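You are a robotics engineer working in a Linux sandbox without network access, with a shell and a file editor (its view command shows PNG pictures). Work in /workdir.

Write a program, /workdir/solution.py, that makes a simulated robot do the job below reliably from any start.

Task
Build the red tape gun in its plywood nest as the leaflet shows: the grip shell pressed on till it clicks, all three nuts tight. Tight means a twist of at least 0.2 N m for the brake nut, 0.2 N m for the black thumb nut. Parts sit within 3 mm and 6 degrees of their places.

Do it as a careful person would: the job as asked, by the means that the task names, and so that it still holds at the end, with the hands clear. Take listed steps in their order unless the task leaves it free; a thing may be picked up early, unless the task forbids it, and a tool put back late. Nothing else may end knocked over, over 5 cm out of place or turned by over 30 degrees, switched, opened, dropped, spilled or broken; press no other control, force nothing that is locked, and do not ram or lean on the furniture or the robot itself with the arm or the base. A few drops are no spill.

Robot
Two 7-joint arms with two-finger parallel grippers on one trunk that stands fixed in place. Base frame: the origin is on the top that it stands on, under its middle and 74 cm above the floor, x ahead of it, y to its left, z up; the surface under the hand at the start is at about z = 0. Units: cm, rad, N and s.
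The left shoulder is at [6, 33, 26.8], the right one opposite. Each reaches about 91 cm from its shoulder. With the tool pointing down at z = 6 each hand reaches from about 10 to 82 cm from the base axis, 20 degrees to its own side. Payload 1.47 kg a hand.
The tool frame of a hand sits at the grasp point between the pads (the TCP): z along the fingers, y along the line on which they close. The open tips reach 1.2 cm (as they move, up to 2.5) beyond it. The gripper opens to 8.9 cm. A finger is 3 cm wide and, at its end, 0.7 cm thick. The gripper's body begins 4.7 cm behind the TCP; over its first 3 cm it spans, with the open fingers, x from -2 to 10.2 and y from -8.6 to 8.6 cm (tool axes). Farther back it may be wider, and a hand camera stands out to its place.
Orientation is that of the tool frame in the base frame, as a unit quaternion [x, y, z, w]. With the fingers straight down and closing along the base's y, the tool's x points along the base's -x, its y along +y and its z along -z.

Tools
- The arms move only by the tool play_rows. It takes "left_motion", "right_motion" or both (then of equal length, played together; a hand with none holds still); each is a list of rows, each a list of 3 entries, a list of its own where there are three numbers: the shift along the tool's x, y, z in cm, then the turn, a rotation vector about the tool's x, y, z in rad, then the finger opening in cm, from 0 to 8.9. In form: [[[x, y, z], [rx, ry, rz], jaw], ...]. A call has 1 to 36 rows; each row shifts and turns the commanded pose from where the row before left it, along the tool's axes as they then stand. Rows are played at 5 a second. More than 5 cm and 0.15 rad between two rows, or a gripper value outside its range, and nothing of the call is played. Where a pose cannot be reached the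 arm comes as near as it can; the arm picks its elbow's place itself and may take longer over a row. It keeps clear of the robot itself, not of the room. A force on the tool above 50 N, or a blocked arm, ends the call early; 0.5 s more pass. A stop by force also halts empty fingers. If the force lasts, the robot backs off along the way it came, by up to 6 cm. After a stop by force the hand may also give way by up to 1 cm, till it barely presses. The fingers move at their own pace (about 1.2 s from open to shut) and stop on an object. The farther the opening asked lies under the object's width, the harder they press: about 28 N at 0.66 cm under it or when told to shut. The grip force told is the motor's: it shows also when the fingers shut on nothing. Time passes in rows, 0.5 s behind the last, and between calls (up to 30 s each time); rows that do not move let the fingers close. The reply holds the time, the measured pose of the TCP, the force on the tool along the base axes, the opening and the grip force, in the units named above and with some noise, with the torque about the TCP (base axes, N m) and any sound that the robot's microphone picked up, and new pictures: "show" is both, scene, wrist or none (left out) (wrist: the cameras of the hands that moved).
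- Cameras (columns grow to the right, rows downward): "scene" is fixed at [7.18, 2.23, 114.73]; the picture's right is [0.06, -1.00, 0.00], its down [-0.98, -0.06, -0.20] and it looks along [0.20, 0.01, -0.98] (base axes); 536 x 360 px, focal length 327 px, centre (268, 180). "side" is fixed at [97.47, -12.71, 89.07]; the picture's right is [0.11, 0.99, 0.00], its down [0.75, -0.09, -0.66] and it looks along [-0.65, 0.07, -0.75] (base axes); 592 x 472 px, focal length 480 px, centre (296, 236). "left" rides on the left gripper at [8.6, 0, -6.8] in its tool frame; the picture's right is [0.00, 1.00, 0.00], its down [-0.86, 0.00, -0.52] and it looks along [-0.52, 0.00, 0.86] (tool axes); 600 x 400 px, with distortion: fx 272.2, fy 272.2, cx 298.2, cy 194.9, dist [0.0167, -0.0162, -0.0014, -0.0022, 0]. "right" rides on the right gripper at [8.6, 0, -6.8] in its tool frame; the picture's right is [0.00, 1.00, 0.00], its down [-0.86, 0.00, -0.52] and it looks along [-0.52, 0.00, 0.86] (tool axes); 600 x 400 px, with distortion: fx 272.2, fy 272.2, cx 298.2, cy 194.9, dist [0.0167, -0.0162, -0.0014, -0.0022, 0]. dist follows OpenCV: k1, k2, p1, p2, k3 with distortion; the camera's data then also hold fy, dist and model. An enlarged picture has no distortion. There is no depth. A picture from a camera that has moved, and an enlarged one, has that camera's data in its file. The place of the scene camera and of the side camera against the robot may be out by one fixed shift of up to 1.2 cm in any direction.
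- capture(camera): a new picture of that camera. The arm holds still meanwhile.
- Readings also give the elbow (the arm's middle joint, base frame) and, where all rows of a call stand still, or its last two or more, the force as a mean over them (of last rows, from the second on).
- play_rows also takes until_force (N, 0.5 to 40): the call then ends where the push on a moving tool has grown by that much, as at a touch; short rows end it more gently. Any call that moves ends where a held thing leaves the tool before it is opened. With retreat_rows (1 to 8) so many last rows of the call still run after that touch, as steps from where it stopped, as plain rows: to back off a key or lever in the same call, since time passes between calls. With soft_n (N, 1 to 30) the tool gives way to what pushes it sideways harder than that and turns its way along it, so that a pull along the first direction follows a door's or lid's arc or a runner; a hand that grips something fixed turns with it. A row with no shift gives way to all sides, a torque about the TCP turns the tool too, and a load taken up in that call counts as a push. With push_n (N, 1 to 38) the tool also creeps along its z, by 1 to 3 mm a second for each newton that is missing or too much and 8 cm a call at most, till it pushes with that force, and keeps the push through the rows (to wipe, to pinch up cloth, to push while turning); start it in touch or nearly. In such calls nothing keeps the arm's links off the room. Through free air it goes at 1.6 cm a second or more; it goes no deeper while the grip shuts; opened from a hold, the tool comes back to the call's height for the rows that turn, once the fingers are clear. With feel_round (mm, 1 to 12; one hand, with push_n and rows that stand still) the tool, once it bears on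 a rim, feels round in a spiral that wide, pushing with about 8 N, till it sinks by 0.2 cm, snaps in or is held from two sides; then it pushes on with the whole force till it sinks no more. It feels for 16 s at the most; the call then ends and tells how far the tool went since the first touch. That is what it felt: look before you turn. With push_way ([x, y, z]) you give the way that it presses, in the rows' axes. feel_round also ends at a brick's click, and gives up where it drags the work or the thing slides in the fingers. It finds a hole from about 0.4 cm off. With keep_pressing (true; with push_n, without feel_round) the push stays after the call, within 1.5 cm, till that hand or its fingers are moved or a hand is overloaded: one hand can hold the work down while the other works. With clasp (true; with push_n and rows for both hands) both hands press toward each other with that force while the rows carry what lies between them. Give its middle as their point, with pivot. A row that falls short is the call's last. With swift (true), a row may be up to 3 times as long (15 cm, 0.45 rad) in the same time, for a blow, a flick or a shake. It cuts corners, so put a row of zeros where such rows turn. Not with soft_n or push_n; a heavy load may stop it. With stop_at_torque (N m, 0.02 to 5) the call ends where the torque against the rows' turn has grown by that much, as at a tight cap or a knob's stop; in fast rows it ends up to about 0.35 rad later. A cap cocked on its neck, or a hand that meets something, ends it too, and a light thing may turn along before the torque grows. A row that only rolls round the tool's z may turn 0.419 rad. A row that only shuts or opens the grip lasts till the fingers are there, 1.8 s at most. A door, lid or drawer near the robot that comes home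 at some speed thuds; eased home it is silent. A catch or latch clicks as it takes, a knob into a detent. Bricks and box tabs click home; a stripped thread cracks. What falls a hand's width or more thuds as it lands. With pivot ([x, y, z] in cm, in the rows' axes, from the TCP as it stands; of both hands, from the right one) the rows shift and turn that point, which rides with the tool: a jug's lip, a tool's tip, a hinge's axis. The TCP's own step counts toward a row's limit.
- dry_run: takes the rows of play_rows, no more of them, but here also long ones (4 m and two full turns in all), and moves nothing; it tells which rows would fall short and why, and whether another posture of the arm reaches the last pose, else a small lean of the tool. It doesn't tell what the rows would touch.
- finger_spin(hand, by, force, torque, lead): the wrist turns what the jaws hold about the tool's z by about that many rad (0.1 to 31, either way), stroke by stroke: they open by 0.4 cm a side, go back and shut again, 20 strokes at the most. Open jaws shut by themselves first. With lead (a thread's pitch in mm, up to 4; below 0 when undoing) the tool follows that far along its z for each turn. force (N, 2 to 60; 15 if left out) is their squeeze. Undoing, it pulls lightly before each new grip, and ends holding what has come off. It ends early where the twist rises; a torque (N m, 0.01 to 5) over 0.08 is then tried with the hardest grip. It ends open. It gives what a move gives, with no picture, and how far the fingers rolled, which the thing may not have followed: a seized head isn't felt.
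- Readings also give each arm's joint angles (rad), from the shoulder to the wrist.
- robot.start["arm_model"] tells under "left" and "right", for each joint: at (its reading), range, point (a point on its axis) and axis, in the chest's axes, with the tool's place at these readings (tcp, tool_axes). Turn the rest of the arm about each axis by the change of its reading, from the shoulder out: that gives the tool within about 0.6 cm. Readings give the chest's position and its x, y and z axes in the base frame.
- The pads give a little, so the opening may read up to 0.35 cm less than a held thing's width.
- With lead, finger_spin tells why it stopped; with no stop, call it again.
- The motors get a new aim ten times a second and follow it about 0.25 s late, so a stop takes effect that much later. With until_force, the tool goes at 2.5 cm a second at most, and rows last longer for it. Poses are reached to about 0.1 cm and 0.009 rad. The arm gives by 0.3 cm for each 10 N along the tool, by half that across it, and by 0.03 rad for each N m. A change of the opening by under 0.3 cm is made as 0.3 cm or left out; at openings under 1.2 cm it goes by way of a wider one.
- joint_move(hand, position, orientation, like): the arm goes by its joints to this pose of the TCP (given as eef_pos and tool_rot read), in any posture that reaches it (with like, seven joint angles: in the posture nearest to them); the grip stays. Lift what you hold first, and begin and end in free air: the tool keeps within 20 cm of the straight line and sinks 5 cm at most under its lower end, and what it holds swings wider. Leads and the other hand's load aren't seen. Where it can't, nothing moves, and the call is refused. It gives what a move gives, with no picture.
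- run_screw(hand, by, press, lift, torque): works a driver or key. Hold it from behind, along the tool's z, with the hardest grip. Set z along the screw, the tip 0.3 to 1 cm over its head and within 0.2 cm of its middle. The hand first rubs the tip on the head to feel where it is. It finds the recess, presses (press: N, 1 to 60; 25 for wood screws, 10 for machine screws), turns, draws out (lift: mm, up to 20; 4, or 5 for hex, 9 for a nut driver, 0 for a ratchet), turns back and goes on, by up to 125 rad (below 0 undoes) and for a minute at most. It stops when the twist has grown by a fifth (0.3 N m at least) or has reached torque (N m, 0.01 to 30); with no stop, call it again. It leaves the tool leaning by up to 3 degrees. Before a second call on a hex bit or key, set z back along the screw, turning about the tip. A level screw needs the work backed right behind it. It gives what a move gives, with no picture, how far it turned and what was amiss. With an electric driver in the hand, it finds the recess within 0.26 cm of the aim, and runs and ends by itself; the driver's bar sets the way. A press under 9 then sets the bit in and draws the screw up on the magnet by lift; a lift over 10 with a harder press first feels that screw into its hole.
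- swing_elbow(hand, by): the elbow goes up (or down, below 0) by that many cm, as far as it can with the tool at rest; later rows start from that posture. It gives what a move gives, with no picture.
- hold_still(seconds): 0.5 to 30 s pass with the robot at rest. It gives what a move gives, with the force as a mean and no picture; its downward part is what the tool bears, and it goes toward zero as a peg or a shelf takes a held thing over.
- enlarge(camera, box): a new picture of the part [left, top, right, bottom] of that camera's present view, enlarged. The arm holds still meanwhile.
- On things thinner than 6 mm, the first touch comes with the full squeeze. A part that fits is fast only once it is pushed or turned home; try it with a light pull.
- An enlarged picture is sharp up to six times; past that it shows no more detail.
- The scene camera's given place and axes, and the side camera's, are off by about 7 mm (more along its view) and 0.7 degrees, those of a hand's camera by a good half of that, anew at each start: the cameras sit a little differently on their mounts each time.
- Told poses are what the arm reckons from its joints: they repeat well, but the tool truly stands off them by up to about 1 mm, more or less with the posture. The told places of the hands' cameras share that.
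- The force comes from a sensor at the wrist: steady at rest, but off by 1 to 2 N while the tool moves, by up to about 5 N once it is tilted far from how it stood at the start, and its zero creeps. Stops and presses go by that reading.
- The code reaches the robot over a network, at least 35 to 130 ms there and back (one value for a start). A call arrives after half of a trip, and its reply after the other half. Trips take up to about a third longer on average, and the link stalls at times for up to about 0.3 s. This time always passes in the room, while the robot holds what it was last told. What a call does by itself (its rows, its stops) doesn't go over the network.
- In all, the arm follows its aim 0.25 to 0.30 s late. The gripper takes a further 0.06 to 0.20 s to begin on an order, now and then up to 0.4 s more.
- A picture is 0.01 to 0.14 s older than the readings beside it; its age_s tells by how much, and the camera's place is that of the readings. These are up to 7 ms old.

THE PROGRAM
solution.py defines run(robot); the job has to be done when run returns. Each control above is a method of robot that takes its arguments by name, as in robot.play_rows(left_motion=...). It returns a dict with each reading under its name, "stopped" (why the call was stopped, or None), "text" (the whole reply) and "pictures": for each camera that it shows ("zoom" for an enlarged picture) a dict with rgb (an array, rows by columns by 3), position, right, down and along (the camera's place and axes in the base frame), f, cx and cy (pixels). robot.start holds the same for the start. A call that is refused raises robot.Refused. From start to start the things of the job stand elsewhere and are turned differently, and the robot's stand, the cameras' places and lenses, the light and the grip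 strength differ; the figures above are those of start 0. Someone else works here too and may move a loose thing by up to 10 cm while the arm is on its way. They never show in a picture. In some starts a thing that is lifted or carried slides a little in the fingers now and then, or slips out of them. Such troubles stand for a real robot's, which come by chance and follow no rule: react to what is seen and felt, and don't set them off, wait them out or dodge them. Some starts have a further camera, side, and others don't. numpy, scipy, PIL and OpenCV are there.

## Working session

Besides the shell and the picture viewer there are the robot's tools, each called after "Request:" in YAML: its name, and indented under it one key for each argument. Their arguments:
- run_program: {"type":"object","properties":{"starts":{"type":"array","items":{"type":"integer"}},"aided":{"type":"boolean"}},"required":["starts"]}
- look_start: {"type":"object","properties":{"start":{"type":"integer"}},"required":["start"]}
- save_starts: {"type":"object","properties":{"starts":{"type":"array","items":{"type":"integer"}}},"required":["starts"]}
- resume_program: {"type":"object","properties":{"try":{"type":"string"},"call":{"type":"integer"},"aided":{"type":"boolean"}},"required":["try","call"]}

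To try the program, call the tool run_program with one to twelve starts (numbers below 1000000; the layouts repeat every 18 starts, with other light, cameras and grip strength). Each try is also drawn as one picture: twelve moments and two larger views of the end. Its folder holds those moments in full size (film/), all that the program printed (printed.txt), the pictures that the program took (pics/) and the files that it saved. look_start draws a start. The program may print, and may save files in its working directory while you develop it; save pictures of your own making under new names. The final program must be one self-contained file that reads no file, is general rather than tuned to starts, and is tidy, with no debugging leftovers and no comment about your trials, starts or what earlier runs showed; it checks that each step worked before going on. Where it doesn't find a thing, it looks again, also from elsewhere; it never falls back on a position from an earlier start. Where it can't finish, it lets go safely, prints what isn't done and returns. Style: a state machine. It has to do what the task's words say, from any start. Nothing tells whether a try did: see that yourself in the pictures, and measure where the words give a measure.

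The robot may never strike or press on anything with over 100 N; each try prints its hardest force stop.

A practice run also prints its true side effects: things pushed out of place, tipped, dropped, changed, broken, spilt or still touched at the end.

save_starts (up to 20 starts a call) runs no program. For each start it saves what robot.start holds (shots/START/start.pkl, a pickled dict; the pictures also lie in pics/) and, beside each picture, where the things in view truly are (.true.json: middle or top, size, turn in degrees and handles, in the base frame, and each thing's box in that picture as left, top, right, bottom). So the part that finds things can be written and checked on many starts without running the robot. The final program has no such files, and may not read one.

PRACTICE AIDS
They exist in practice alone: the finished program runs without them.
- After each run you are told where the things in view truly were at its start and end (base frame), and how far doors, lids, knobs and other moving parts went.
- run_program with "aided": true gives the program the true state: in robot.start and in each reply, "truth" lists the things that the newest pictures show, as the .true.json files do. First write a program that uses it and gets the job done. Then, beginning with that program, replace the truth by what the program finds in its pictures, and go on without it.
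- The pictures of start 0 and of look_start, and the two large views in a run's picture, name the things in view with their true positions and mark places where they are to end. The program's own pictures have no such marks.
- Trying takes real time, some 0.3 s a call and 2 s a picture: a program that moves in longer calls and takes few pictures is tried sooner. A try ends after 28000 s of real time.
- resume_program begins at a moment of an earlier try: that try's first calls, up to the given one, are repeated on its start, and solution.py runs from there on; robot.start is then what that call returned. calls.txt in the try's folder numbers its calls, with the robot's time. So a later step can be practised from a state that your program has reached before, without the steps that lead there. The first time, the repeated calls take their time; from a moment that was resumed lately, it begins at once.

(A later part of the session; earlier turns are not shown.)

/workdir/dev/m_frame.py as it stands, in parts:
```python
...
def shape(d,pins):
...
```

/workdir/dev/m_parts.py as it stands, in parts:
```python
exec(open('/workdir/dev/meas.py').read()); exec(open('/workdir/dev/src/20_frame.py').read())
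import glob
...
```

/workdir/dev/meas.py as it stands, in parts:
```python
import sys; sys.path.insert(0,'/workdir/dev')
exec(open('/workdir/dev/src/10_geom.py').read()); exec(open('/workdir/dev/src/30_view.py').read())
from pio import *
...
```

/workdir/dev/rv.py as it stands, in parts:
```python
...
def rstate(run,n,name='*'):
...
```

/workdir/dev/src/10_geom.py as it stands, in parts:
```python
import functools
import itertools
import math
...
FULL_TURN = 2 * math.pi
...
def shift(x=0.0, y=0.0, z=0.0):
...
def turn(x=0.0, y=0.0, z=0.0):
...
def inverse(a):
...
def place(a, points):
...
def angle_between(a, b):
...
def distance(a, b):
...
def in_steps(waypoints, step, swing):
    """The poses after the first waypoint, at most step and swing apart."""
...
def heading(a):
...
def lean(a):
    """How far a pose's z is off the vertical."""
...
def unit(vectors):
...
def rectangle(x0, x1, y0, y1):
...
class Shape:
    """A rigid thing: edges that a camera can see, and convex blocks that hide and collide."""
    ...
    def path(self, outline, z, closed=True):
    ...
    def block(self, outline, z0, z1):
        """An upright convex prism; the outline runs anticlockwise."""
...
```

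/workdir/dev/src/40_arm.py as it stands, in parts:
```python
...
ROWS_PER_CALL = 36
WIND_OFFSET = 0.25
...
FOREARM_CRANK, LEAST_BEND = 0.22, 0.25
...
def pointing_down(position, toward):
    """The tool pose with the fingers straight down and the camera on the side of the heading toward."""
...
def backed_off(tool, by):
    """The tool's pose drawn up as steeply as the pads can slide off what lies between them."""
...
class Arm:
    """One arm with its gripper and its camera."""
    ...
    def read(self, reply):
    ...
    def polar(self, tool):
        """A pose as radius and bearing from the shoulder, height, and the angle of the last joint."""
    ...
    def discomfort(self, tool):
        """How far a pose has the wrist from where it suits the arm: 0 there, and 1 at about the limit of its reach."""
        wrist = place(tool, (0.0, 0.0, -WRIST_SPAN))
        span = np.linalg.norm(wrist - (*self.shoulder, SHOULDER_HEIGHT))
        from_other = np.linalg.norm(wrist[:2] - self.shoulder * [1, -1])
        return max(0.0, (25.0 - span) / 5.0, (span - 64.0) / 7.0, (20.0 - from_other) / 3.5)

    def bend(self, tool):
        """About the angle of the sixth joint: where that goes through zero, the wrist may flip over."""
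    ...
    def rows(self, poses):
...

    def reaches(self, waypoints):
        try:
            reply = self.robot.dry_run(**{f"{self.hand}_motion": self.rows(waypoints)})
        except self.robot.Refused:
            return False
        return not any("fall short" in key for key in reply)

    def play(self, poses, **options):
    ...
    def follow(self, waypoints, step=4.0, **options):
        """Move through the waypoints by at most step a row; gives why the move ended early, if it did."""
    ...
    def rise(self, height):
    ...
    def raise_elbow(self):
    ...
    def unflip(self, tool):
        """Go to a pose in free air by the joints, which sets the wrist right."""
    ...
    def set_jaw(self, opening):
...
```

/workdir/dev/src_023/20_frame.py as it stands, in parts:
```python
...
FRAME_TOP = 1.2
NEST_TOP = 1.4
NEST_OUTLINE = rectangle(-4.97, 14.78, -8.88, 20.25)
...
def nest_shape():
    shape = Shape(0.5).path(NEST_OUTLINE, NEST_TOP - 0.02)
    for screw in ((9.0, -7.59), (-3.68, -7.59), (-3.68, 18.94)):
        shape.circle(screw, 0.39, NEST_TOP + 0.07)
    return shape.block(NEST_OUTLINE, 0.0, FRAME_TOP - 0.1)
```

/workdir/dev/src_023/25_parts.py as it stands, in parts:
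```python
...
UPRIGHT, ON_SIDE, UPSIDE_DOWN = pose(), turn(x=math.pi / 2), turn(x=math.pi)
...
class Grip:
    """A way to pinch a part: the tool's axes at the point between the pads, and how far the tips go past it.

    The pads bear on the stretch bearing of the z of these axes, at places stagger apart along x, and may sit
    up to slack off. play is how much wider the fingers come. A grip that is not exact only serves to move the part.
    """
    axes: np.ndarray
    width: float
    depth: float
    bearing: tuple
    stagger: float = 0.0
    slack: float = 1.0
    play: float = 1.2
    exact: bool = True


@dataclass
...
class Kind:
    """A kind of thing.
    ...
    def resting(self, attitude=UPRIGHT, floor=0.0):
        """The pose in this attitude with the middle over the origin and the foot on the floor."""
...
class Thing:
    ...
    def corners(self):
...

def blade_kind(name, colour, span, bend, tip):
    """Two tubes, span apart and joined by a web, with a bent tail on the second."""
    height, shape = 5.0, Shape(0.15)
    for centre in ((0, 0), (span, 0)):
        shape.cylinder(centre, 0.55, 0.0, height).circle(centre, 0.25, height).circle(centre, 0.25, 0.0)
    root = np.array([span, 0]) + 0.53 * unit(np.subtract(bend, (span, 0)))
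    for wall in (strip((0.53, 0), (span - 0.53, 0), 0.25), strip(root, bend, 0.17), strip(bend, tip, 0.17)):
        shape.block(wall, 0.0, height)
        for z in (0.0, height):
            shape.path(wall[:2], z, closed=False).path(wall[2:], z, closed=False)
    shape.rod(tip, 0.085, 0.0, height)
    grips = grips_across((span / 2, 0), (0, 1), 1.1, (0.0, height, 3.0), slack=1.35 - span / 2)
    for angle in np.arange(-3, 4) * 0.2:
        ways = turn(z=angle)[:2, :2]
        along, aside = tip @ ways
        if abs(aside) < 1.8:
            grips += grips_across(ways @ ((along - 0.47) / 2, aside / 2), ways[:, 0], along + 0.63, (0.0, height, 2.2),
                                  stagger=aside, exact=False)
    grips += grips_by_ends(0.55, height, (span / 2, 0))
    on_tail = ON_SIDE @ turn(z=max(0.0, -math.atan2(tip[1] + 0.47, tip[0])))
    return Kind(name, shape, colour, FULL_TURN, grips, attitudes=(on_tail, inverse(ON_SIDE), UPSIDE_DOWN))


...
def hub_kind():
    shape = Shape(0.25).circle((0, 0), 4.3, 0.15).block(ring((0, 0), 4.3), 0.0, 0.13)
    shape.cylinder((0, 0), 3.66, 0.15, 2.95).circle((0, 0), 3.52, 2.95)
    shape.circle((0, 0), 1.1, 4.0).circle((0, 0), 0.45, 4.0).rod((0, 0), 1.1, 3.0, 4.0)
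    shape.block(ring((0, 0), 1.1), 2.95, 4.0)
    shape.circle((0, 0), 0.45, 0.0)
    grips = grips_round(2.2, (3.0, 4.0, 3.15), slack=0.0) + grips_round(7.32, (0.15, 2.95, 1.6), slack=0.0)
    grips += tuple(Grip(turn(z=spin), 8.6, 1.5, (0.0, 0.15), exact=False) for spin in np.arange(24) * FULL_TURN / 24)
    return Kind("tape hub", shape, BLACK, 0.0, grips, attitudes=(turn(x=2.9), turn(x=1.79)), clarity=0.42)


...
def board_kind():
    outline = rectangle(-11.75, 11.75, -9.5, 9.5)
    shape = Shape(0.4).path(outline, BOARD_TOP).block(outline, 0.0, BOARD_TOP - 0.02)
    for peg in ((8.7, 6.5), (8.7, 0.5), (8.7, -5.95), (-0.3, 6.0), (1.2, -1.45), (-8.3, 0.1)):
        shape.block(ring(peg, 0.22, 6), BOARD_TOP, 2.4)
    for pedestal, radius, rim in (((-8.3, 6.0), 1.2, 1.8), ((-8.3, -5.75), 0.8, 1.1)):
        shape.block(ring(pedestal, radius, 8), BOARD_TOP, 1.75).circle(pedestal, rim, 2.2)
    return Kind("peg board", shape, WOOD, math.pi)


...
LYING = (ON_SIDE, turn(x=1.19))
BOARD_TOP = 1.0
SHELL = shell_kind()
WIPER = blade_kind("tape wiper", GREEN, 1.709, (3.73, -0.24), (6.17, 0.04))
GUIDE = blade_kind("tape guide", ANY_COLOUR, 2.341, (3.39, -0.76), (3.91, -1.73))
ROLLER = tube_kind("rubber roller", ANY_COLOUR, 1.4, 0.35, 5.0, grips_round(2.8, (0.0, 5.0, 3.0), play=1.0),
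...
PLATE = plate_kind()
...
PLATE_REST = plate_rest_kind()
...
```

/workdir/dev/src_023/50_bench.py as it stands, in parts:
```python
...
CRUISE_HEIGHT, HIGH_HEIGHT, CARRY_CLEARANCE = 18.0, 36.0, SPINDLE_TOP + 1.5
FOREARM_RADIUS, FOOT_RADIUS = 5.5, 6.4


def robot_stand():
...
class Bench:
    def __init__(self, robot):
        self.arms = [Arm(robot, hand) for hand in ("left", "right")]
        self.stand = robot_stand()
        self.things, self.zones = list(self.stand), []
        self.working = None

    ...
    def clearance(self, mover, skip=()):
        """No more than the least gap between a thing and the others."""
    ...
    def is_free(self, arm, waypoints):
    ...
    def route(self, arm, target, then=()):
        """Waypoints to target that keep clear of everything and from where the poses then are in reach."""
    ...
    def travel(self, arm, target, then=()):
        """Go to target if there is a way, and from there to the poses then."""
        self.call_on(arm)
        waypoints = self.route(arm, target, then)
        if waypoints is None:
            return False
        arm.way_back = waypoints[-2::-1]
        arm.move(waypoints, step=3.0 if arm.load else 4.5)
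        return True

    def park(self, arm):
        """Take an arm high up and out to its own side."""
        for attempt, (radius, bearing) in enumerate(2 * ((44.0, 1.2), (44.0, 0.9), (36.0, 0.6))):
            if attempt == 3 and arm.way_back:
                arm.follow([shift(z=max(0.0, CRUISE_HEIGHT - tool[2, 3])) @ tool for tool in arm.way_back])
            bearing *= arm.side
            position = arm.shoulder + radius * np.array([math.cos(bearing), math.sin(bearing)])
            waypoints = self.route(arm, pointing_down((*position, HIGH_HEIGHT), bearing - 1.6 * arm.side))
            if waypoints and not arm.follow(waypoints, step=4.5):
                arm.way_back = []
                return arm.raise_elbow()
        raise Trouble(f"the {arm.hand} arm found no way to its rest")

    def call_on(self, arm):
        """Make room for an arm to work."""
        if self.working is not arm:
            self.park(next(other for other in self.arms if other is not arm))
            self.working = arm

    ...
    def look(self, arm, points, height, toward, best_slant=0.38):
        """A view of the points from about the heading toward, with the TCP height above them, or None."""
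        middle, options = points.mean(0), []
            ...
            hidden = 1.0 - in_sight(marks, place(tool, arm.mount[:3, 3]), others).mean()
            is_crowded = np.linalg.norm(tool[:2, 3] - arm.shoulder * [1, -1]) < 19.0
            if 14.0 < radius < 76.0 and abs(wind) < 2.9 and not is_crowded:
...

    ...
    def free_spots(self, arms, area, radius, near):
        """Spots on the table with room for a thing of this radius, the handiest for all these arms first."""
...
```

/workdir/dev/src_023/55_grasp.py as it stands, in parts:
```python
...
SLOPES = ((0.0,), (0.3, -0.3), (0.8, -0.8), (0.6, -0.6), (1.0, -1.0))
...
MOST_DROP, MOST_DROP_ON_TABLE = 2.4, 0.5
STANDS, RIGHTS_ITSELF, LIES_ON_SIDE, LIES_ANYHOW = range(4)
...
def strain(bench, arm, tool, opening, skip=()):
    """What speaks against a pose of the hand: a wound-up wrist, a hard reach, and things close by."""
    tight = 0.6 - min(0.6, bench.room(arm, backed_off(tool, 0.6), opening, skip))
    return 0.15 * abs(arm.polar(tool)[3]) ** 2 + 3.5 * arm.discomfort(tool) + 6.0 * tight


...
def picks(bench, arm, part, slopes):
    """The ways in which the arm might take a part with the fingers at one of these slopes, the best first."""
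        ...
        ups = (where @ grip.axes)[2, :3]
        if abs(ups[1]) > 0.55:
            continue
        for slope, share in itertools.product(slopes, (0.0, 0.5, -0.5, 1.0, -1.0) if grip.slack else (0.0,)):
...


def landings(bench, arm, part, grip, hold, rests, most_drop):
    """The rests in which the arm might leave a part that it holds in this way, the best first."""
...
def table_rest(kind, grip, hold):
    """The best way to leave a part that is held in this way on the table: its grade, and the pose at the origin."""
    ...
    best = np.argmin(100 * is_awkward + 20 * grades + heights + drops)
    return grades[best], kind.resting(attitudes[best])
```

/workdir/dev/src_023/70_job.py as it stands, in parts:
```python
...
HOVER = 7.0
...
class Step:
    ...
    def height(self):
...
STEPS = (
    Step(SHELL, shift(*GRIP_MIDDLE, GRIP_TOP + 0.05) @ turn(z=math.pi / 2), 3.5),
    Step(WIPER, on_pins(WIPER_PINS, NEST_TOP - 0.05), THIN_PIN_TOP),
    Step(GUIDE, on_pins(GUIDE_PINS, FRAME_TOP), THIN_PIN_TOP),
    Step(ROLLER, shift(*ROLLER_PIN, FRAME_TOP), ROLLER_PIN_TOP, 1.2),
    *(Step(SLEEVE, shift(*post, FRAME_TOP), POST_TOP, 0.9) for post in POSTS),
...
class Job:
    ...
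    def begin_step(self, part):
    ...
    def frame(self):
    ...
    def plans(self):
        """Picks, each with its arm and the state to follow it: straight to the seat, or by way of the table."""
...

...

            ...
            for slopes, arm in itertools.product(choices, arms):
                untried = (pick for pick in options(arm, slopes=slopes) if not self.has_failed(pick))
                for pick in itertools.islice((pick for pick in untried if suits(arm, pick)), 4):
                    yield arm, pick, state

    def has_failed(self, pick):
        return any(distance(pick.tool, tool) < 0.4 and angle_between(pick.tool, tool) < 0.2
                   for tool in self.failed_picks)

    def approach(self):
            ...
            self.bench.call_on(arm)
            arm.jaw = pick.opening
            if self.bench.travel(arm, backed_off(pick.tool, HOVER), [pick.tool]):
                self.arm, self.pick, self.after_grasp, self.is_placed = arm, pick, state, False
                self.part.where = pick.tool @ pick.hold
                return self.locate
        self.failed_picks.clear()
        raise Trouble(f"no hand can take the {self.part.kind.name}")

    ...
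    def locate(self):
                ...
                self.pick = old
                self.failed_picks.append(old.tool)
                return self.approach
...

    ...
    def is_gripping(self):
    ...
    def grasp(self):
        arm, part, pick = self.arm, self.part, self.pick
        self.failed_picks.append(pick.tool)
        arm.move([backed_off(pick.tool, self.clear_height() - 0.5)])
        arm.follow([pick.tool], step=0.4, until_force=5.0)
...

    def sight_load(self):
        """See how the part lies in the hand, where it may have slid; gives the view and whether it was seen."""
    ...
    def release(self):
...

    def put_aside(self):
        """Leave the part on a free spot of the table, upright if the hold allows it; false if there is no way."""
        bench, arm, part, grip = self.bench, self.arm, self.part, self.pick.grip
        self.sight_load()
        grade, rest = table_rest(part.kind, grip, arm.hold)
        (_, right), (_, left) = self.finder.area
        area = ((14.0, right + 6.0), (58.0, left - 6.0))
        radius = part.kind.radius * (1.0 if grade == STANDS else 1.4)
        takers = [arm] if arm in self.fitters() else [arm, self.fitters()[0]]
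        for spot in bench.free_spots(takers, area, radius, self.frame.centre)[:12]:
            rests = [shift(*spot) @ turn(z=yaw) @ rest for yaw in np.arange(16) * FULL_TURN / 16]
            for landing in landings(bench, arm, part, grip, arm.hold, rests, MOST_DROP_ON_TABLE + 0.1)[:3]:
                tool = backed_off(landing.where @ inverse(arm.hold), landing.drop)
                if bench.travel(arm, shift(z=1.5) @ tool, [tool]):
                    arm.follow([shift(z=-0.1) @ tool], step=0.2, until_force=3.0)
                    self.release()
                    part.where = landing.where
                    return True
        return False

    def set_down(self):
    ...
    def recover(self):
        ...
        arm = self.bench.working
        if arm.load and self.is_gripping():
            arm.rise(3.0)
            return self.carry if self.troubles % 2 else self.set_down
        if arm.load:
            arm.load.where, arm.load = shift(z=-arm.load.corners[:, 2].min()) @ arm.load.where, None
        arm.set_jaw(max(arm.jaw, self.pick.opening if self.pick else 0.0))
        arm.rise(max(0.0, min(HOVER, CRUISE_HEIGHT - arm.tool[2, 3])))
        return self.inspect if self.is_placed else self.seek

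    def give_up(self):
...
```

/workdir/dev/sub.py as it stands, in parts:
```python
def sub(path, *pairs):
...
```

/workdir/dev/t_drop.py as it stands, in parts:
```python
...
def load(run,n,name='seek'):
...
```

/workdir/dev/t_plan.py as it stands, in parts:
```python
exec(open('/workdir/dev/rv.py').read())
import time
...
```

```bash
cd /workdir && python - <<'E'
import os,sys
os.chdir('/workdir/dev'); sys.path.insert(0,'.')
from sub import sub
sub('src/10_geom.py',('import functools\n','import contextlib\nimport functools\n'))
sub('src/40_arm.py',
('(20.0 - from_other) / 3.5)','(22.0 - from_other) / 3.5)'),
('''    def reaches(self, waypoints):
        try:
            reply = self.robot.dry_run(**{f"{self.hand}_motion": self.rows(waypoints)})
''','''    def reaches(self, waypoints):
        """Whether a dry run, in rows as fine as one call takes, gets through the waypoints."""
        paths = (in_steps([self.aim] + waypoints, 4.5 * scale, 0.14 * scale) for scale in (1.0, 1.5, 2.2, 3.3, 5.0))
        poses = next((path for path in paths if len(path) <= ROWS_PER_CALL), waypoints)
        try:
            reply = self.robot.dry_run(**{f"{self.hand}_motion": self.rows(poses)})
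'''))
sub('src/50_bench.py',
('''FOREARM_RADIUS, FOOT_RADIUS = 5.5, 6.4
''','''FOREARM_RADIUS, FOOT_RADIUS = 5.5, 6.4
RESTS = ((44.0, 1.2, HIGH_HEIGHT), (44.0, 0.9, HIGH_HEIGHT), (36.0, 0.6, HIGH_HEIGHT), (46.0, 1.2, 22.0))
'''),
('''        self.arms = [Arm(robot, hand) for hand in ("left", "right")]
''','''        self.robot, self.arms = robot, [Arm(robot, hand) for hand in ("left", "right")]
'''),
('''        self.call_on(arm)
        waypoints = self.route''','''        self.call_on(arm)
        if arm.is_flipped and not arm.load:
            with contextlib.suppress(Trouble, self.robot.Refused):
                self.park(arm)
        waypoints = self.route'''),
('''        for attempt, (radius, bearing) in enumerate(2 * ((44.0, 1.2), (44.0, 0.9), (36.0, 0.6))):
            if attempt == 3 and arm.way_back:
''','''        for attempt, (radius, bearing, height) in enumerate(2 * RESTS):
            if attempt == len(RESTS) and arm.way_back:
'''),
('''            waypoints = self.route(arm, pointing_down((*position, HIGH_HEIGHT), bearing - 1.6 * arm.side))
            if waypoints and not arm.follow(waypoints, step=4.5):
                arm.way_back = []
                return arm.raise_elbow()
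''','''            rest = pointing_down((*position, height), bearing - 1.6 * arm.side)
            waypoints = self.route(arm, rest)
            if waypoints and not arm.follow(waypoints, step=4.5):
                arm.way_back = []
                if arm.is_flipped:
                    arm.unflip(shift(z=HIGH_HEIGHT - height) @ rest)
                return arm.raise_elbow()
'''),
('''    def call_on(self, arm):''','''    def step_out(self, arm):
        """Take a hand that is close to one of the shoulders away from it, at its present height."""
        for foot in self.stand[1:]:
            away = (arm.tool[:3, 3] - foot.centre) * [1, 1, 0]
            tool = shift(*(6.0 * unit(away))) @ arm.tool
            if np.linalg.norm(away) < 23.0 and self.is_free(arm, [arm.tool, tool]):
                arm.follow([tool], step=1.5)

    def call_on(self, arm):'''),
('axis=1) < 19.0' if False else 'arm.shoulder * [1, -1]) < 19.0','arm.shoulder * [1, -1]) < 20.0'))
sub('src/55_grasp.py',
('''    """What speaks against a pose of the hand: a wound-up wrist, a hard reach, and things close by."""
''','''    """What speaks against a pose of the hand: a wound-up or straight wrist, a hard reach, and things close by."""
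'''),
('''    return 0.15 * abs(arm.polar(tool)[3]) ** 2 + 3.5 * arm.discomfort(tool) + 6.0 * tight
''','''    wrist = 0.15 * arm.polar(tool)[3] ** 2 + 4.0 * max(0.0, LEAST_BEND - arm.bend(tool))
    return wrist + 3.5 * arm.discomfort(tool) + 6.0 * tight
'''),
('''        if abs(ups[1]) > 0.55:
''','''        if abs(ups[1]) > 0.55 or ups[2] > grip.most_upward:
'''))
sub('src/25_parts.py',
('''up to slack off. play is how much wider the fingers come. A grip that is not exact only serves to move the part.
''','''up to slack off. play is how much wider the fingers come. A grip that is not exact only serves to move the part.
    It is of no use while its z points more steeply up than the sine most_upward.
'''),
('''    exact: bool = True
''','''    exact: bool = True
    most_upward: float = 2.0
'''),
('''    grips += tuple(Grip(turn(z=spin), 8.6, 1.5, (0.0, 0.15), exact=False) for spin in np.arange(24) * FULL_TURN / 24)
''','''    grips += tuple(Grip(turn(z=spin), 8.6, 1.5, (0.0, 0.15), exact=False, most_upward=0.5)
                   for spin in np.arange(24) * FULL_TURN / 24)
'''))
sub('src/20_frame.py',
('''    return shape.block(NEST_OUTLINE, 0.0, FRAME_TOP - 0.1)''','''    for x0, x1, y0, y1 in ((4.0, 14.78, 9.0, 20.25), (-4.97, -3.4, -8.88, 20.25), (-4.97, 14.78, -8.88, -5.4)):
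        shape.block(rectangle(x0, x1, y0, y1), 0.0, NEST_TOP - 0.04)
    return shape.block(NEST_OUTLINE, 0.0, FRAME_TOP - 0.1)'''))
E
cat > dev/t_chain.py <<'E'
"""offline: which plan does the planner find for each kind in each lying attitude on the bare table?"""
exec(open('/workdir/dev/t_plan.py').read().split("if __name__")[0])
j=rstate('runs/023_start16',258,'approach'); b=j.bench
for a in b.arms: a.wind_offset=WIND_OFFSET; a.is_flipped=False
b.things[:]=[t for t in b.things if t not in j.finder.loose]
for i,step in enumerate(STEPS):
    k=step.kind
    if i and STEPS[i-1].kind is k or len(sys.argv)>1 and k.name not in sys.argv[1]: continue
    j.done=i
    for n,att in enumerate((UPRIGHT,*k.attitudes)):
        if k.name in('spacer sleeve','rubber roller') and n==2: continue
        out=[]
        for yaw in (0.3,2.0,4.0):
            part=Thing(k,shift(36,-30)@turn(z=yaw)@k.resting(att)); b.things.append(part); j.begin_step(part); t=time.time()
            r=next(j.plans(),None)
            if r: arm,p,st=r; out.append(f'{arm.hand[0]} w={p.grip.width:.1f} sl={math.pi-lean(p.tool):.1f} ov={p.overlap:.2f} bend={arm.bend(p.tool):.1f} {st.__name__[:3]} g{table_rest(k,p.grip,p.hold)[0]} {time.time()-t:.0f}s')
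            else: out.append('NONE')
            b.things.remove(part)
        print(k.name,n,f'lean={lean(att):.2f}',' | '.join(out),flush=True)
E
python dev/t_chain.py
```

```text
grip shell 0 lean=0.00 r w=3.4 sl=0.0 ov=1.10 bend=0.4 set g0 1s | r w=3.4 sl=0.0 ov=1.10 bend=0.4 car g0 0s | r w=3.4 sl=0.0 ov=1.12 bend=0.4 car g0 0s
grip shell 1 lean=3.14 r w=3.4 sl=0.3 ov=1.08 bend=0.8 set g2 2s | r w=3.4 sl=1.0 ov=1.32 bend=0.6 set g1 5s | r w=3.4 sl=0.3 ov=1.08 bend=0.7 set g2 5s
grip shell 2 lean=1.57 r w=1.8 sl=0.0 ov=1.84 bend=0.4 set g1 2s | r w=1.8 sl=0.0 ov=2.90 bend=0.4 set g1 4s | r w=1.8 sl=0.0 ov=1.84 bend=0.4 set g1 5s
tape wiper 0 lean=0.00 r w=1.1 sl=0.0 ov=1.90 bend=0.5 car g0 0s | r w=1.1 sl=0.0 ov=1.90 bend=0.5 car g0 0s | r w=1.1 sl=0.0 ov=1.90 bend=0.5 car g0 0s
tape wiper 1 lean=1.57 r w=6.8 sl=0.3 ov=1.08 bend=0.5 set g1 3s | r w=5.0 sl=0.0 ov=0.88 bend=0.4 set g2 2s | r w=6.8 sl=0.8 ov=0.58 bend=1.2 set g2 4s
tape wiper 2 lean=1.57 r w=6.8 sl=0.6 ov=0.54 bend=0.5 set g0 3s | r w=6.8 sl=0.0 ov=1.80 bend=0.3 set g2 2s | r w=6.8 sl=0.8 ov=0.50 bend=1.2 set g0 2s
tape wiper 3 lean=3.14 r w=1.1 sl=0.3 ov=3.66 bend=0.8 set g2 4s | r w=1.1 sl=0.3 ov=3.66 bend=0.6 set g2 3s | r w=1.1 sl=0.3 ov=3.28 bend=0.8 set g2 5s
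tape guide 0 lean=0.00 r w=1.1 sl=0.0 ov=1.90 bend=0.5 car g0 0s | r w=1.1 sl=0.0 ov=1.90 bend=0.5 car g0 0s | r w=1.1 sl=0.0 ov=1.90 bend=0.5 car g0 0s
tape guide 1 lean=1.57 NONE | r w=5.0 sl=0.0 ov=1.02 bend=0.4 set g2 3s | NONE
tape guide 2 lean=1.57 r w=4.5 sl=0.6 ov=0.62 bend=0.4 set g0 3s | r w=4.8 sl=0.2 ov=2.78 bend=0.5 set g2 2s | r w=4.5 sl=0.8 ov=0.56 bend=1.2 set g0 2s
tape guide 3 lean=3.14 r w=1.1 sl=0.3 ov=3.04 bend=0.8 set g2 5s | r w=1.1 sl=0.3 ov=3.66 bend=0.6 set g2 5s | r w=1.1 sl=0.3 ov=3.28 bend=0.7 set g2 5s
rubber roller 0 lean=0.00 r w=2.8 sl=0.0 ov=1.90 bend=0.5 car g0 1s | r w=2.8 sl=0.0 ov=1.90 bend=0.5 car g0 1s | r w=2.8 sl=0.0 ov=1.90 bend=0.5 car g0 1s
rubber roller 1 lean=1.57 r w=2.8 sl=0.8 ov=1.06 bend=1.2 set g0 4s | r w=2.8 sl=0.8 ov=1.06 bend=1.4 set g0 5s | r w=2.8 sl=0.8 ov=1.78 bend=1.3 set g0 5s
spacer sleeve 0 lean=0.00 r w=1.3 sl=0.0 ov=1.90 bend=0.5 car g0 1s | r w=1.3 sl=0.0 ov=1.90 bend=0.5 car g0 1s | r w=1.3 sl=0.0 ov=1.90 bend=0.5 car g0 1s
spacer sleeve 1 lean=1.57 r w=1.3 sl=0.8 ov=0.50 bend=0.6 set g0 4s | r w=1.3 sl=0.6 ov=0.82 bend=1.1 set g0 4s | r w=1.3 sl=0.8 ov=0.78 bend=1.3 set g0 4s
side plate 0 lean=0.00 r w=5.4 sl=0.0 ov=0.28 bend=0.3 car g0 0s | NONE | NONE
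side plate 1 lean=3.14 NONE | r w=5.6 sl=0.0 ov=0.24 bend=0.3 set g3 0s | r w=5.6 sl=0.8 ov=0.18 bend=1.2 set g2 1s
black thumb nut 0 lean=0.00 r w=2.6 sl=0.0 ov=1.16 bend=0.4 car g0 1s | r w=2.6 sl=0.0 ov=1.16 bend=0.4 car g0 1s | r w=2.6 sl=0.0 ov=1.16 bend=0.4 car g0 1s
black thumb nut 1 lean=1.57 r w=2.6 sl=0.8 ov=1.18 bend=0.9 car g1 4s | r w=2.6 sl=0.8 ov=0.58 bend=1.4 car g1 3s | r w=2.6 sl=0.8 ov=0.58 bend=0.3 car g1 5s
black thumb nut 2 lean=3.14 r w=2.6 sl=0.3 ov=0.54 bend=0.7 set g2 9s | r w=2.6 sl=0.3 ov=0.54 bend=0.6 set g2 9s | r w=2.6 sl=0.3 ov=0.54 bend=0.7 set g2 9s
brake pad 0 lean=0.00 r w=3.6 sl=0.0 ov=0.38 bend=0.4 car g0 0s | r w=3.6 sl=0.0 ov=0.38 bend=0.4 car g0 0s | r w=3.6 sl=0.0 ov=0.38 bend=0.4 car g0 0s
tape hub 0 lean=0.00 r w=2.2 sl=0.0 ov=0.76 bend=0.5 car g0 0s | r w=2.2 sl=0.0 ov=0.76 bend=0.5 car g0 0s | r w=2.2 sl=0.0 ov=0.76 bend=0.5 car g0 0s
tape hub 1 lean=2.90 r w=8.6 sl=0.3 ov=0.16 bend=0.5 set g2 16s | r w=8.6 sl=0.3 ov=0.16 bend=0.8 set g2 14s | r w=8.6 sl=0.3 ov=0.16 bend=0.3 set g2 12s
tape hub 2 lean=1.79 r w=7.3 sl=0.8 ov=1.14 bend=1.2 set g0 3s | r w=7.3 sl=0.8 ov=1.74 bend=1.4 set g0 2s | r w=7.3 sl=0.8 ov=1.14 bend=0.4 set g0 3s
tape roll 0 lean=0.00 r w=1.1 sl=0.0 ov=1.40 bend=0.5 car g0 0s | r w=1.1 sl=0.0 ov=1.40 bend=0.5 car g0 0s | r w=1.1 sl=0.0 ov=1.40 bend=0.5 car g0 0s
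tape roll 1 lean=1.57 r w=4.8 sl=0.0 ov=2.80 bend=0.5 set g1 3s | r w=4.8 sl=0.0 ov=2.80 bend=0.5 set g1 3s | r w=4.8 sl=0.0 ov=2.80 bend=0.5 set g1 4s
brake spring 0 lean=0.00 r w=1.4 sl=0.0 ov=0.90 bend=0.4 car g0 1s | r w=1.4 sl=0.0 ov=0.90 bend=0.4 car g0 1s | r w=1.4 sl=0.0 ov=0.92 bend=0.4 car g0 1s
brake spring 1 lean=1.57 r w=1.4 sl=0.8 ov=0.56 bend=0.9 car g1 6s | r w=1.4 sl=0.6 ov=0.70 bend=1.1 car g1 5s | r w=1.4 sl=0.8 ov=0.56 bend=1.2 car g1 8s
brass washer 0 lean=0.00 r w=2.2 sl=0.0 ov=0.38 bend=0.4 car g0 1s | r w=2.2 sl=0.0 ov=0.38 bend=0.4 car g0 1s | r w=2.2 sl=0.0 ov=0.38 bend=0.4 car g0 1s
brake nut 0 lean=0.00 r w=2.6 sl=0.0 ov=1.16 bend=0.4 car g0 1s | r w=2.6 sl=0.0 ov=1.16 bend=0.4 car g0 1s | r w=2.6 sl=0.0 ov=1.16 bend=0.4 car g0 1s
brake nut 1 lean=1.57 r w=2.6 sl=0.8 ov=1.18 bend=0.9 car g1 4s | r w=2.6 sl=0.8 ov=0.58 bend=1.4 car g1 4s | r w=2.6 sl=0.8 ov=0.58 bend=0.3 car g1 5s
brake nut 2 lean=3.14 r w=2.6 sl=0.3 ov=0.54 bend=0.7 set g2 10s | r w=2.6 sl=0.3 ov=0.54 bend=0.6 set g2 10s | r w=2.6 sl=0.3 ov=0.54 bend=0.7 set g2 9s
```

```bash
cd /workdir && python - <<'E'
import os,sys
os.chdir('/workdir/dev'); sys.path.insert(0,'.')
from sub import sub
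sub('src/25_parts.py',
('''def blade_kind(name, colour, span, bend, tip):
    """Two tubes, span apart and joined by a web, with a bent tail on the second."""
''','''def blade_kind(name, colour, span, bend, tip, slants):
    """Two tubes, span apart and joined by a web, with a bent tail on the second; it lies on either side at a slant."""
'''),
('''    on_tail = ON_SIDE @ turn(z=max(0.0, -math.atan2(tip[1] + 0.47, tip[0])))
    return Kind(name, shape, colour, FULL_TURN, grips, attitudes=(on_tail, inverse(ON_SIDE), UPSIDE_DOWN))
''','''    sides = (ON_SIDE @ turn(z=slants[0]), inverse(ON_SIDE) @ turn(z=slants[1]))
    return Kind(name, shape, colour, FULL_TURN, grips, attitudes=(*sides, UPSIDE_DOWN))
'''),
('(3.73, -0.24), (6.17, 0.04))','(3.73, -0.24), (6.17, 0.04), (-0.11, 0.09))'),
('(3.39, -0.76), (3.91, -1.73))','(3.39, -0.76), (3.91, -1.73), (0.31, 0.0))'),
('''    outline = rectangle(-11.75, 11.75, -9.5, 9.5)
    shape = Shape(0.4).path(outline, BOARD_TOP).block(outline, 0.0, BOARD_TOP - 0.02)
''','''    shape = Shape(0.4).path(BOARD_OUTLINE, BOARD_TOP).block(BOARD_OUTLINE, 0.0, BOARD_TOP - 0.02)
'''),
('BOARD_TOP = 1.0\n','BOARD_OUTLINE, BOARD_TOP = rectangle(-11.75, 11.75, -9.5, 9.5), 1.0\n'))
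sub('src/55_grasp.py',
('''    return grades[best], kind.resting(attitudes[best])
''','''    return grades[best], kind.resting(attitudes[best])


def ledge_rests(bench, part, rest, ledge, outline, top):
    """The poses along the rim of a board in which a lying blade has its tail out over the edge."""
    for a, b in zip(outline, np.roll(outline, -1, 0)):
        edge = ledge.where @ shift(*a, top) @ turn(z=math.atan2(a[0] - b[0], b[1] - a[1]))
        for along in np.arange(3.0, np.linalg.norm(b - a) - 2.9, 2.5):
            where = edge @ shift(-2.0, along) @ turn(z=-heading(rest)) @ rest
            if bench.clearance(Thing(part.kind, shift(z=0.6) @ where), (part,)) > 0.4:
                yield where


def can_be_stood_up(bench, kind, where):
    """Whether one pick would do to get a part from this pose on to its foot."""
    return any(table_rest(kind, pick.grip, pick.hold)[0] == STANDS and arm.bend(pick.tool) > 0.0
               for arm in bench.arms for pick in picks(bench, arm, Thing(kind, where), SLOPES[2]))
'''))
sub('src/70_job.py',
('''                untried = (pick for pick in options(arm, slopes=slopes) if not self.has_failed(pick))
''','''                untried = (pick for pick in options(arm, slopes=slopes) if not self.has_failed(arm, pick))
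'''),
('''    def has_failed(self, pick):
        return any(distance(pick.tool, tool) < 0.4 and angle_between(pick.tool, tool) < 0.2
                   for tool in self.failed_picks)
''','''    def has_failed(self, arm, pick):
        return any(taker is arm and distance(pick.tool, tool) < 0.4 and angle_between(pick.tool, tool) < 0.2
                   for taker, tool in self.failed_picks)
'''),
('''            arm.jaw = pick.opening
            if self.bench.travel(arm, backed_off(pick.tool, HOVER), [pick.tool]):
''','''            arm.jaw = pick.opening
            self.failed_picks.append((arm, pick.tool))
            has_arrived = self.bench.travel(arm, backed_off(pick.tool, HOVER), [pick.tool])
            self.failed_picks.pop()
            if has_arrived:
'''),
('self.failed_picks.append(old.tool)','self.failed_picks.append((arm, old.tool))'),
('''        self.failed_picks.append(pick.tool)
        arm.move''','''        self.failed_picks.append((arm, pick.tool))
        arm.move'''),
('''    def put_aside(self):
        """Leave the part on a free spot of the table, upright if the hold allows it; false if there is no way."""
        bench, arm, part, grip = self.bench, self.arm, self.part, self.pick.grip
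        self.sight_load()
        grade, rest = table_rest(part.kind, grip, arm.hold)
        (_, right), (_, left) = self.finder.area
''','''    def landings_aside(self):
        """Where to leave the part: upright if the hold allows it, or else so that the next pick can stand it up."""
        bench, finder, arm, part, grip = self.bench, self.finder, self.arm, self.part, self.pick.grip
        handy = functools.partial(landings, bench, arm, part, grip, arm.hold, most_drop=MOST_DROP_ON_TABLE + 0.1)
        grade, rest = table_rest(part.kind, grip, arm.hold)
        (_, right), (_, left) = finder.area
'''),
('''        for spot in bench.free_spots(takers, area, radius, self.frame.centre)[:12]:
            rests = [shift(*spot) @ turn(z=yaw) @ rest for yaw in np.arange(16) * FULL_TURN / 16]
            for landing in landings(bench, arm, part, grip, arm.hold, rests, MOST_DROP_ON_TABLE + 0.1)[:3]:
                tool = backed_off(landing.where @ inverse(arm.hold), landing.drop)
                if bench.travel(arm, shift(z=1.5) @ tool, [tool]):
                    arm.follow([shift(z=-0.1) @ tool], step=0.2, until_force=3.0)
                    self.release()
                    part.where = landing.where
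                    return True
        return False
''','''        on_table = [[shift(*spot) @ turn(z=yaw) @ rest for yaw in np.arange(16) * FULL_TURN / 16]
                    for spot in bench.free_spots(takers, area, radius, self.frame.centre)[:12]]
        if grade == LIES_ON_SIDE:
            choices = on_table[:6:2]
            if part.kind in (WIPER, GUIDE):
                choices += [ledge_rests(bench, part, rest, finder.board, BOARD_OUTLINE, BOARD_TOP),
                            ledge_rests(bench, part, rest, finder.nest, NEST_OUTLINE, NEST_TOP)]
            for rests in choices:
                useful = (landing for landing in handy(rests) if can_be_stood_up(bench, part.kind, landing.where))
                yield from itertools.islice(useful, 3)
        for rests in on_table:
            yield from handy(rests)[:3]

    def put_aside(self):
        """Leave the part on a free spot; false if there is no way."""
        arm = self.arm
        self.sight_load()
        for landing in self.landings_aside():
            tool = backed_off(landing.where @ inverse(arm.hold), landing.drop)
            if self.bench.travel(arm, shift(z=1.5) @ tool, [tool]):
                arm.follow([shift(z=-0.1) @ tool], step=0.2, until_force=3.0)
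                self.release()
                self.part.where = landing.where
                return True
        return False
'''),
('''        if arm.load and self.is_gripping():
            arm.rise(3.0)
            return self.carry if self.troubles % 2 else self.set_down
        if arm.load:
            arm.load.where, arm.load = shift(z=-arm.load.corners[:, 2].min()) @ arm.load.where, None
        arm.set_jaw(max(arm.jaw, self.pick.opening if self.pick else 0.0))
        arm.rise(max(0.0, min(HOVER, CRUISE_HEIGHT - arm.tool[2, 3])))
        return self.inspect if self.is_placed else self.seek
''','''        if arm.load and not self.is_gripping():
            arm.load.where, arm.load = shift(z=-arm.load.corners[:, 2].min()) @ arm.load.where, None
        if not arm.load:
            arm.set_jaw(max(arm.jaw, self.pick.opening if self.pick else 0.0))
        arm.follow([backed_off(arm.tool, np.clip(CRUISE_HEIGHT - arm.tool[2, 3], 0.0, HOVER))], step=1.5)
        self.bench.step_out(arm)
        if arm.load:
            return self.carry if self.troubles % 2 else self.set_down
        return self.inspect if self.is_placed else self.seek
'''))
E
cat > dev/t_chain.py <<'E'
"""offline: chains of plans for each kind in each lying attitude on the bare table (ideal world). args: names [run state]"""
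exec(open('/workdir/dev/t_plan.py').read().split("if __name__")[0])
def fresh(run,n):
    j=rstate(run,n,'approach'); b=j.bench
    for a in b.arms: a.wind_offset=WIND_OFFSET; a.is_flipped=False
    return j
def chain(j,part):
    out=[]
    for _ in range(5):
        j.begin_step(part); t=time.time()
        r=next(j.plans(),None)
        if not r: out.append('NONE'); break
        arm,p,st=r; g,rest=table_rest(part.kind,p.grip,p.hold)
        out.append(f'{arm.hand[0]} w={p.grip.width:.1f} sl={math.pi-lean(p.tool):.1f} ov={p.overlap:.2f} bend={arm.bend(p.tool):.1f} {st.__name__[:3]} g{g}')
        if st==j.carry or g==STANDS: break
        j.arm,j.pick,arm.load,arm.hold=arm,p,part,p.hold; part.where=shift(z=30)@part.where
        L=next(j.landings_aside(),None); arm.load=None
        if not L: out.append('NO SPOT'); break
        out[-1]+=f' @{place(L.where,part.kind.middle).round(1)} {time.time()-t:.0f}s'
        if g==RIGHTS_ITSELF: out[-1]+=f' lean {lean(L.where):.2f}'; break
        part.where=L.where
    return ' -> '.join(out)
if __name__=='__main__':
  j=fresh('runs/023_start16',258); b=j.bench
  b.things[:]=[t for t in b.things if t not in j.finder.loose and t.kind is not PLATE_REST]
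  for i,step in enumerate(STEPS):
    k=step.kind
    if i and STEPS[i-1].kind is k or k.name not in sys.argv[1]: continue
    j.done=i
    for n,att in enumerate((UPRIGHT,*k.attitudes)):
        if k.name in('spacer sleeve','rubber roller') and n==2 or n==0 and k is not PLATE: continue
        for yaw in (0.3,2.0,4.0):
            part=Thing(k,shift(36,-30)@turn(z=yaw)@k.resting(att)); b.things.append(part)
            print(k.name,n,f'lean={lean(att):.2f} yaw={yaw}:',chain(j,part),flush=True); b.things.remove(part)
E
(python dev/t_chain.py "tape wiper,side plate" > /tmp/c1.txt 2>&1 & python dev/t_chain.py "tape guide,grip shell" > /tmp/c2.txt 2>&1; wait); cat /tmp/c1.txt /tmp/c2.txt
```

```text
tape wiper 1 lean=1.57 yaw=0.3: r w=5.0 sl=0.0 ov=0.98 bend=0.3 set g2 @[39.3 11.4  1.8] 5s -> l w=6.8 sl=0.8 ov=0.84 bend=1.4 set g0
tape wiper 1 lean=1.57 yaw=2.0: r w=5.0 sl=0.0 ov=0.96 bend=0.4 set g2 @[24.5 -9.6  1.8] 5s -> l w=6.8 sl=0.8 ov=1.60 bend=0.5 set g0
tape wiper 1 lean=1.57 yaw=4.0: r w=5.0 sl=0.0 ov=0.96 bend=0.4 set g2 @[24.5 -9.6  1.8] 6s -> l w=6.8 sl=0.8 ov=1.60 bend=0.5 set g0
tape wiper 2 lean=1.57 yaw=0.3: r w=5.0 sl=0.0 ov=0.96 bend=0.3 set g2 @[35.8 15.5  1.8] 3s -> l w=6.8 sl=0.8 ov=0.90 bend=-0.9 set g0
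tape wiper 2 lean=1.57 yaw=2.0: r w=5.0 sl=0.0 ov=0.94 bend=0.4 set g2 @[29.9 25.7  1.3] 2s -> l w=6.8 sl=0.8 ov=0.86 bend=1.3 set g0
tape wiper 2 lean=1.57 yaw=4.0: r w=5.0 sl=0.0 ov=0.94 bend=0.4 set g2 @[29.9 25.7  1.3] 3s -> l w=6.8 sl=0.8 ov=0.86 bend=1.3 set g0
tape wiper 3 lean=3.14 yaw=0.3: r w=1.1 sl=0.3 ov=3.66 bend=0.8 set g2 @[ 47.  -27.2   3.9] 9s -> r w=1.1 sl=0.3 ov=2.42 bend=0.6 set g1 @[ 47.  -27.2   3.8] 1s lean 0.65
tape wiper 3 lean=3.14 yaw=2.0: r w=1.1 sl=0.3 ov=3.66 bend=0.6 set g2 @[ 47.  -27.2   3.7] 13s -> r w=1.1 sl=0.5 ov=2.42 bend=1.1 set g1 @[ 47.  -27.2   3.9] 1s lean 0.58
tape wiper 3 lean=3.14 yaw=4.0: r w=1.1 sl=0.3 ov=3.66 bend=0.7 set g2 @[ 47.  -27.2   3.7] 14s -> r w=1.1 sl=0.5 ov=2.42 bend=1.1 set g1 @[ 47.  -27.2   3.9] 1s lean 0.58
side plate 0 lean=0.00 yaw=0.3: r w=5.4 sl=0.0 ov=0.28 bend=0.3 car g0
side plate 0 lean=0.00 yaw=2.0: r w=5.4 sl=0.0 ov=0.28 bend=0.3 car g0
side plate 0 lean=0.00 yaw=4.0: r w=5.4 sl=0.0 ov=0.28 bend=0.3 car g0
side plate 1 lean=3.14 yaw=0.3: r w=5.6 sl=0.8 ov=0.18 bend=0.8 set g2 @[ 47.  -30.2   5. ] 1s -> NONE
side plate 1 lean=3.14 yaw=2.0: r w=5.4 sl=0.0 ov=0.24 bend=0.3 set g3 -> NO SPOT
side plate 1 lean=3.14 yaw=4.0: r w=5.6 sl=0.8 ov=0.18 bend=1.2 set g2 @[ 47.  -30.2   3.9] 1s -> NONE
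grip shell 1 lean=3.14 yaw=0.3: r w=3.4 sl=0.3 ov=1.08 bend=0.8 set g2 @[ 47.  -30.2   5.4] 22s -> r w=1.8 sl=0.3 ov=3.00 bend=0.8 set g1 @[ 47.  -30.2   3.1] 4s lean 0.77
grip shell 1 lean=3.14 yaw=2.0: r w=3.4 sl=1.0 ov=1.32 bend=0.6 set g1 @[ 47.  -30.2   5.7] 3s lean 1.19
grip shell 1 lean=3.14 yaw=4.0: r w=3.4 sl=0.3 ov=1.08 bend=0.7 set g2 @[ 47.  -30.2   5.4] 22s -> r w=1.8 sl=0.3 ov=3.00 bend=0.8 set g1 @[ 47.  -30.2   3.1] 4s lean 0.77
grip shell 2 lean=1.57 yaw=0.3: r w=1.8 sl=0.0 ov=2.90 bend=0.4 set g1 @[ 47.  -30.2   2.2] 1s lean 0.97
grip shell 2 lean=1.57 yaw=2.0: r w=1.8 sl=0.0 ov=2.90 bend=0.4 set g1 @[ 47.  -30.2   2.2] 3s lean 0.97
grip shell 2 lean=1.57 yaw=4.0: r w=1.8 sl=0.0 ov=2.90 bend=0.4 set g1 @[ 47.  -30.2   2.2] 4s lean 0.97
tape guide 1 lean=1.57 yaw=0.3: r w=5.0 sl=0.0 ov=1.04 bend=0.4 set g2 @[39.3  6.4  1.9] 5s -> l w=4.8 sl=0.8 ov=0.52 bend=1.6 set g0
tape guide 1 lean=1.57 yaw=2.0: r w=5.0 sl=0.0 ov=1.02 bend=0.4 set g2 @[24.5 -9.6  1.9] 5s -> l w=4.9 sl=0.8 ov=1.02 bend=0.5 set g0
tape guide 1 lean=1.57 yaw=4.0: r w=5.0 sl=0.0 ov=1.02 bend=0.4 set g2 @[24.5 -9.6  1.9] 7s -> l w=4.9 sl=0.8 ov=1.02 bend=0.5 set g0
tape guide 2 lean=1.57 yaw=0.3: r w=4.5 sl=0.8 ov=0.56 bend=0.6 set g0
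tape guide 2 lean=1.57 yaw=2.0: l w=4.5 sl=0.3 ov=1.06 bend=1.1 set g1 @[14.  -9.2  2.8] 1s lean 0.28
tape guide 2 lean=1.57 yaw=4.0: r w=4.5 sl=0.8 ov=0.56 bend=1.2 set g0
tape guide 3 lean=3.14 yaw=0.3: r w=1.1 sl=0.3 ov=3.04 bend=0.8 set g2 @[ 47.  -27.2   2.5] 14s -> r w=5.0 sl=0.3 ov=1.10 bend=0.7 set g2 @[29.5 -9.6  2.4] 15s -> l w=4.8 sl=0.8 ov=1.04 bend=0.2 set g0
tape guide 3 lean=3.14 yaw=2.0: r w=1.1 sl=0.3 ov=3.66 bend=0.6 set g2 @[ 47.  -27.2   2.3] 13s -> r w=1.1 sl=0.9 ov=2.32 bend=1.7 set g1 @[ 47.  -27.2   2.9] 1s lean 0.28
tape guide 3 lean=3.14 yaw=4.0: r w=1.1 sl=0.3 ov=3.66 bend=0.7 set g2 @[ 47.  -27.2   2.3] 13s -> r w=1.1 sl=0.9 ov=2.32 bend=1.7 set g1 @[ 47.  -27.2   2.9] 2s lean 0.28
```

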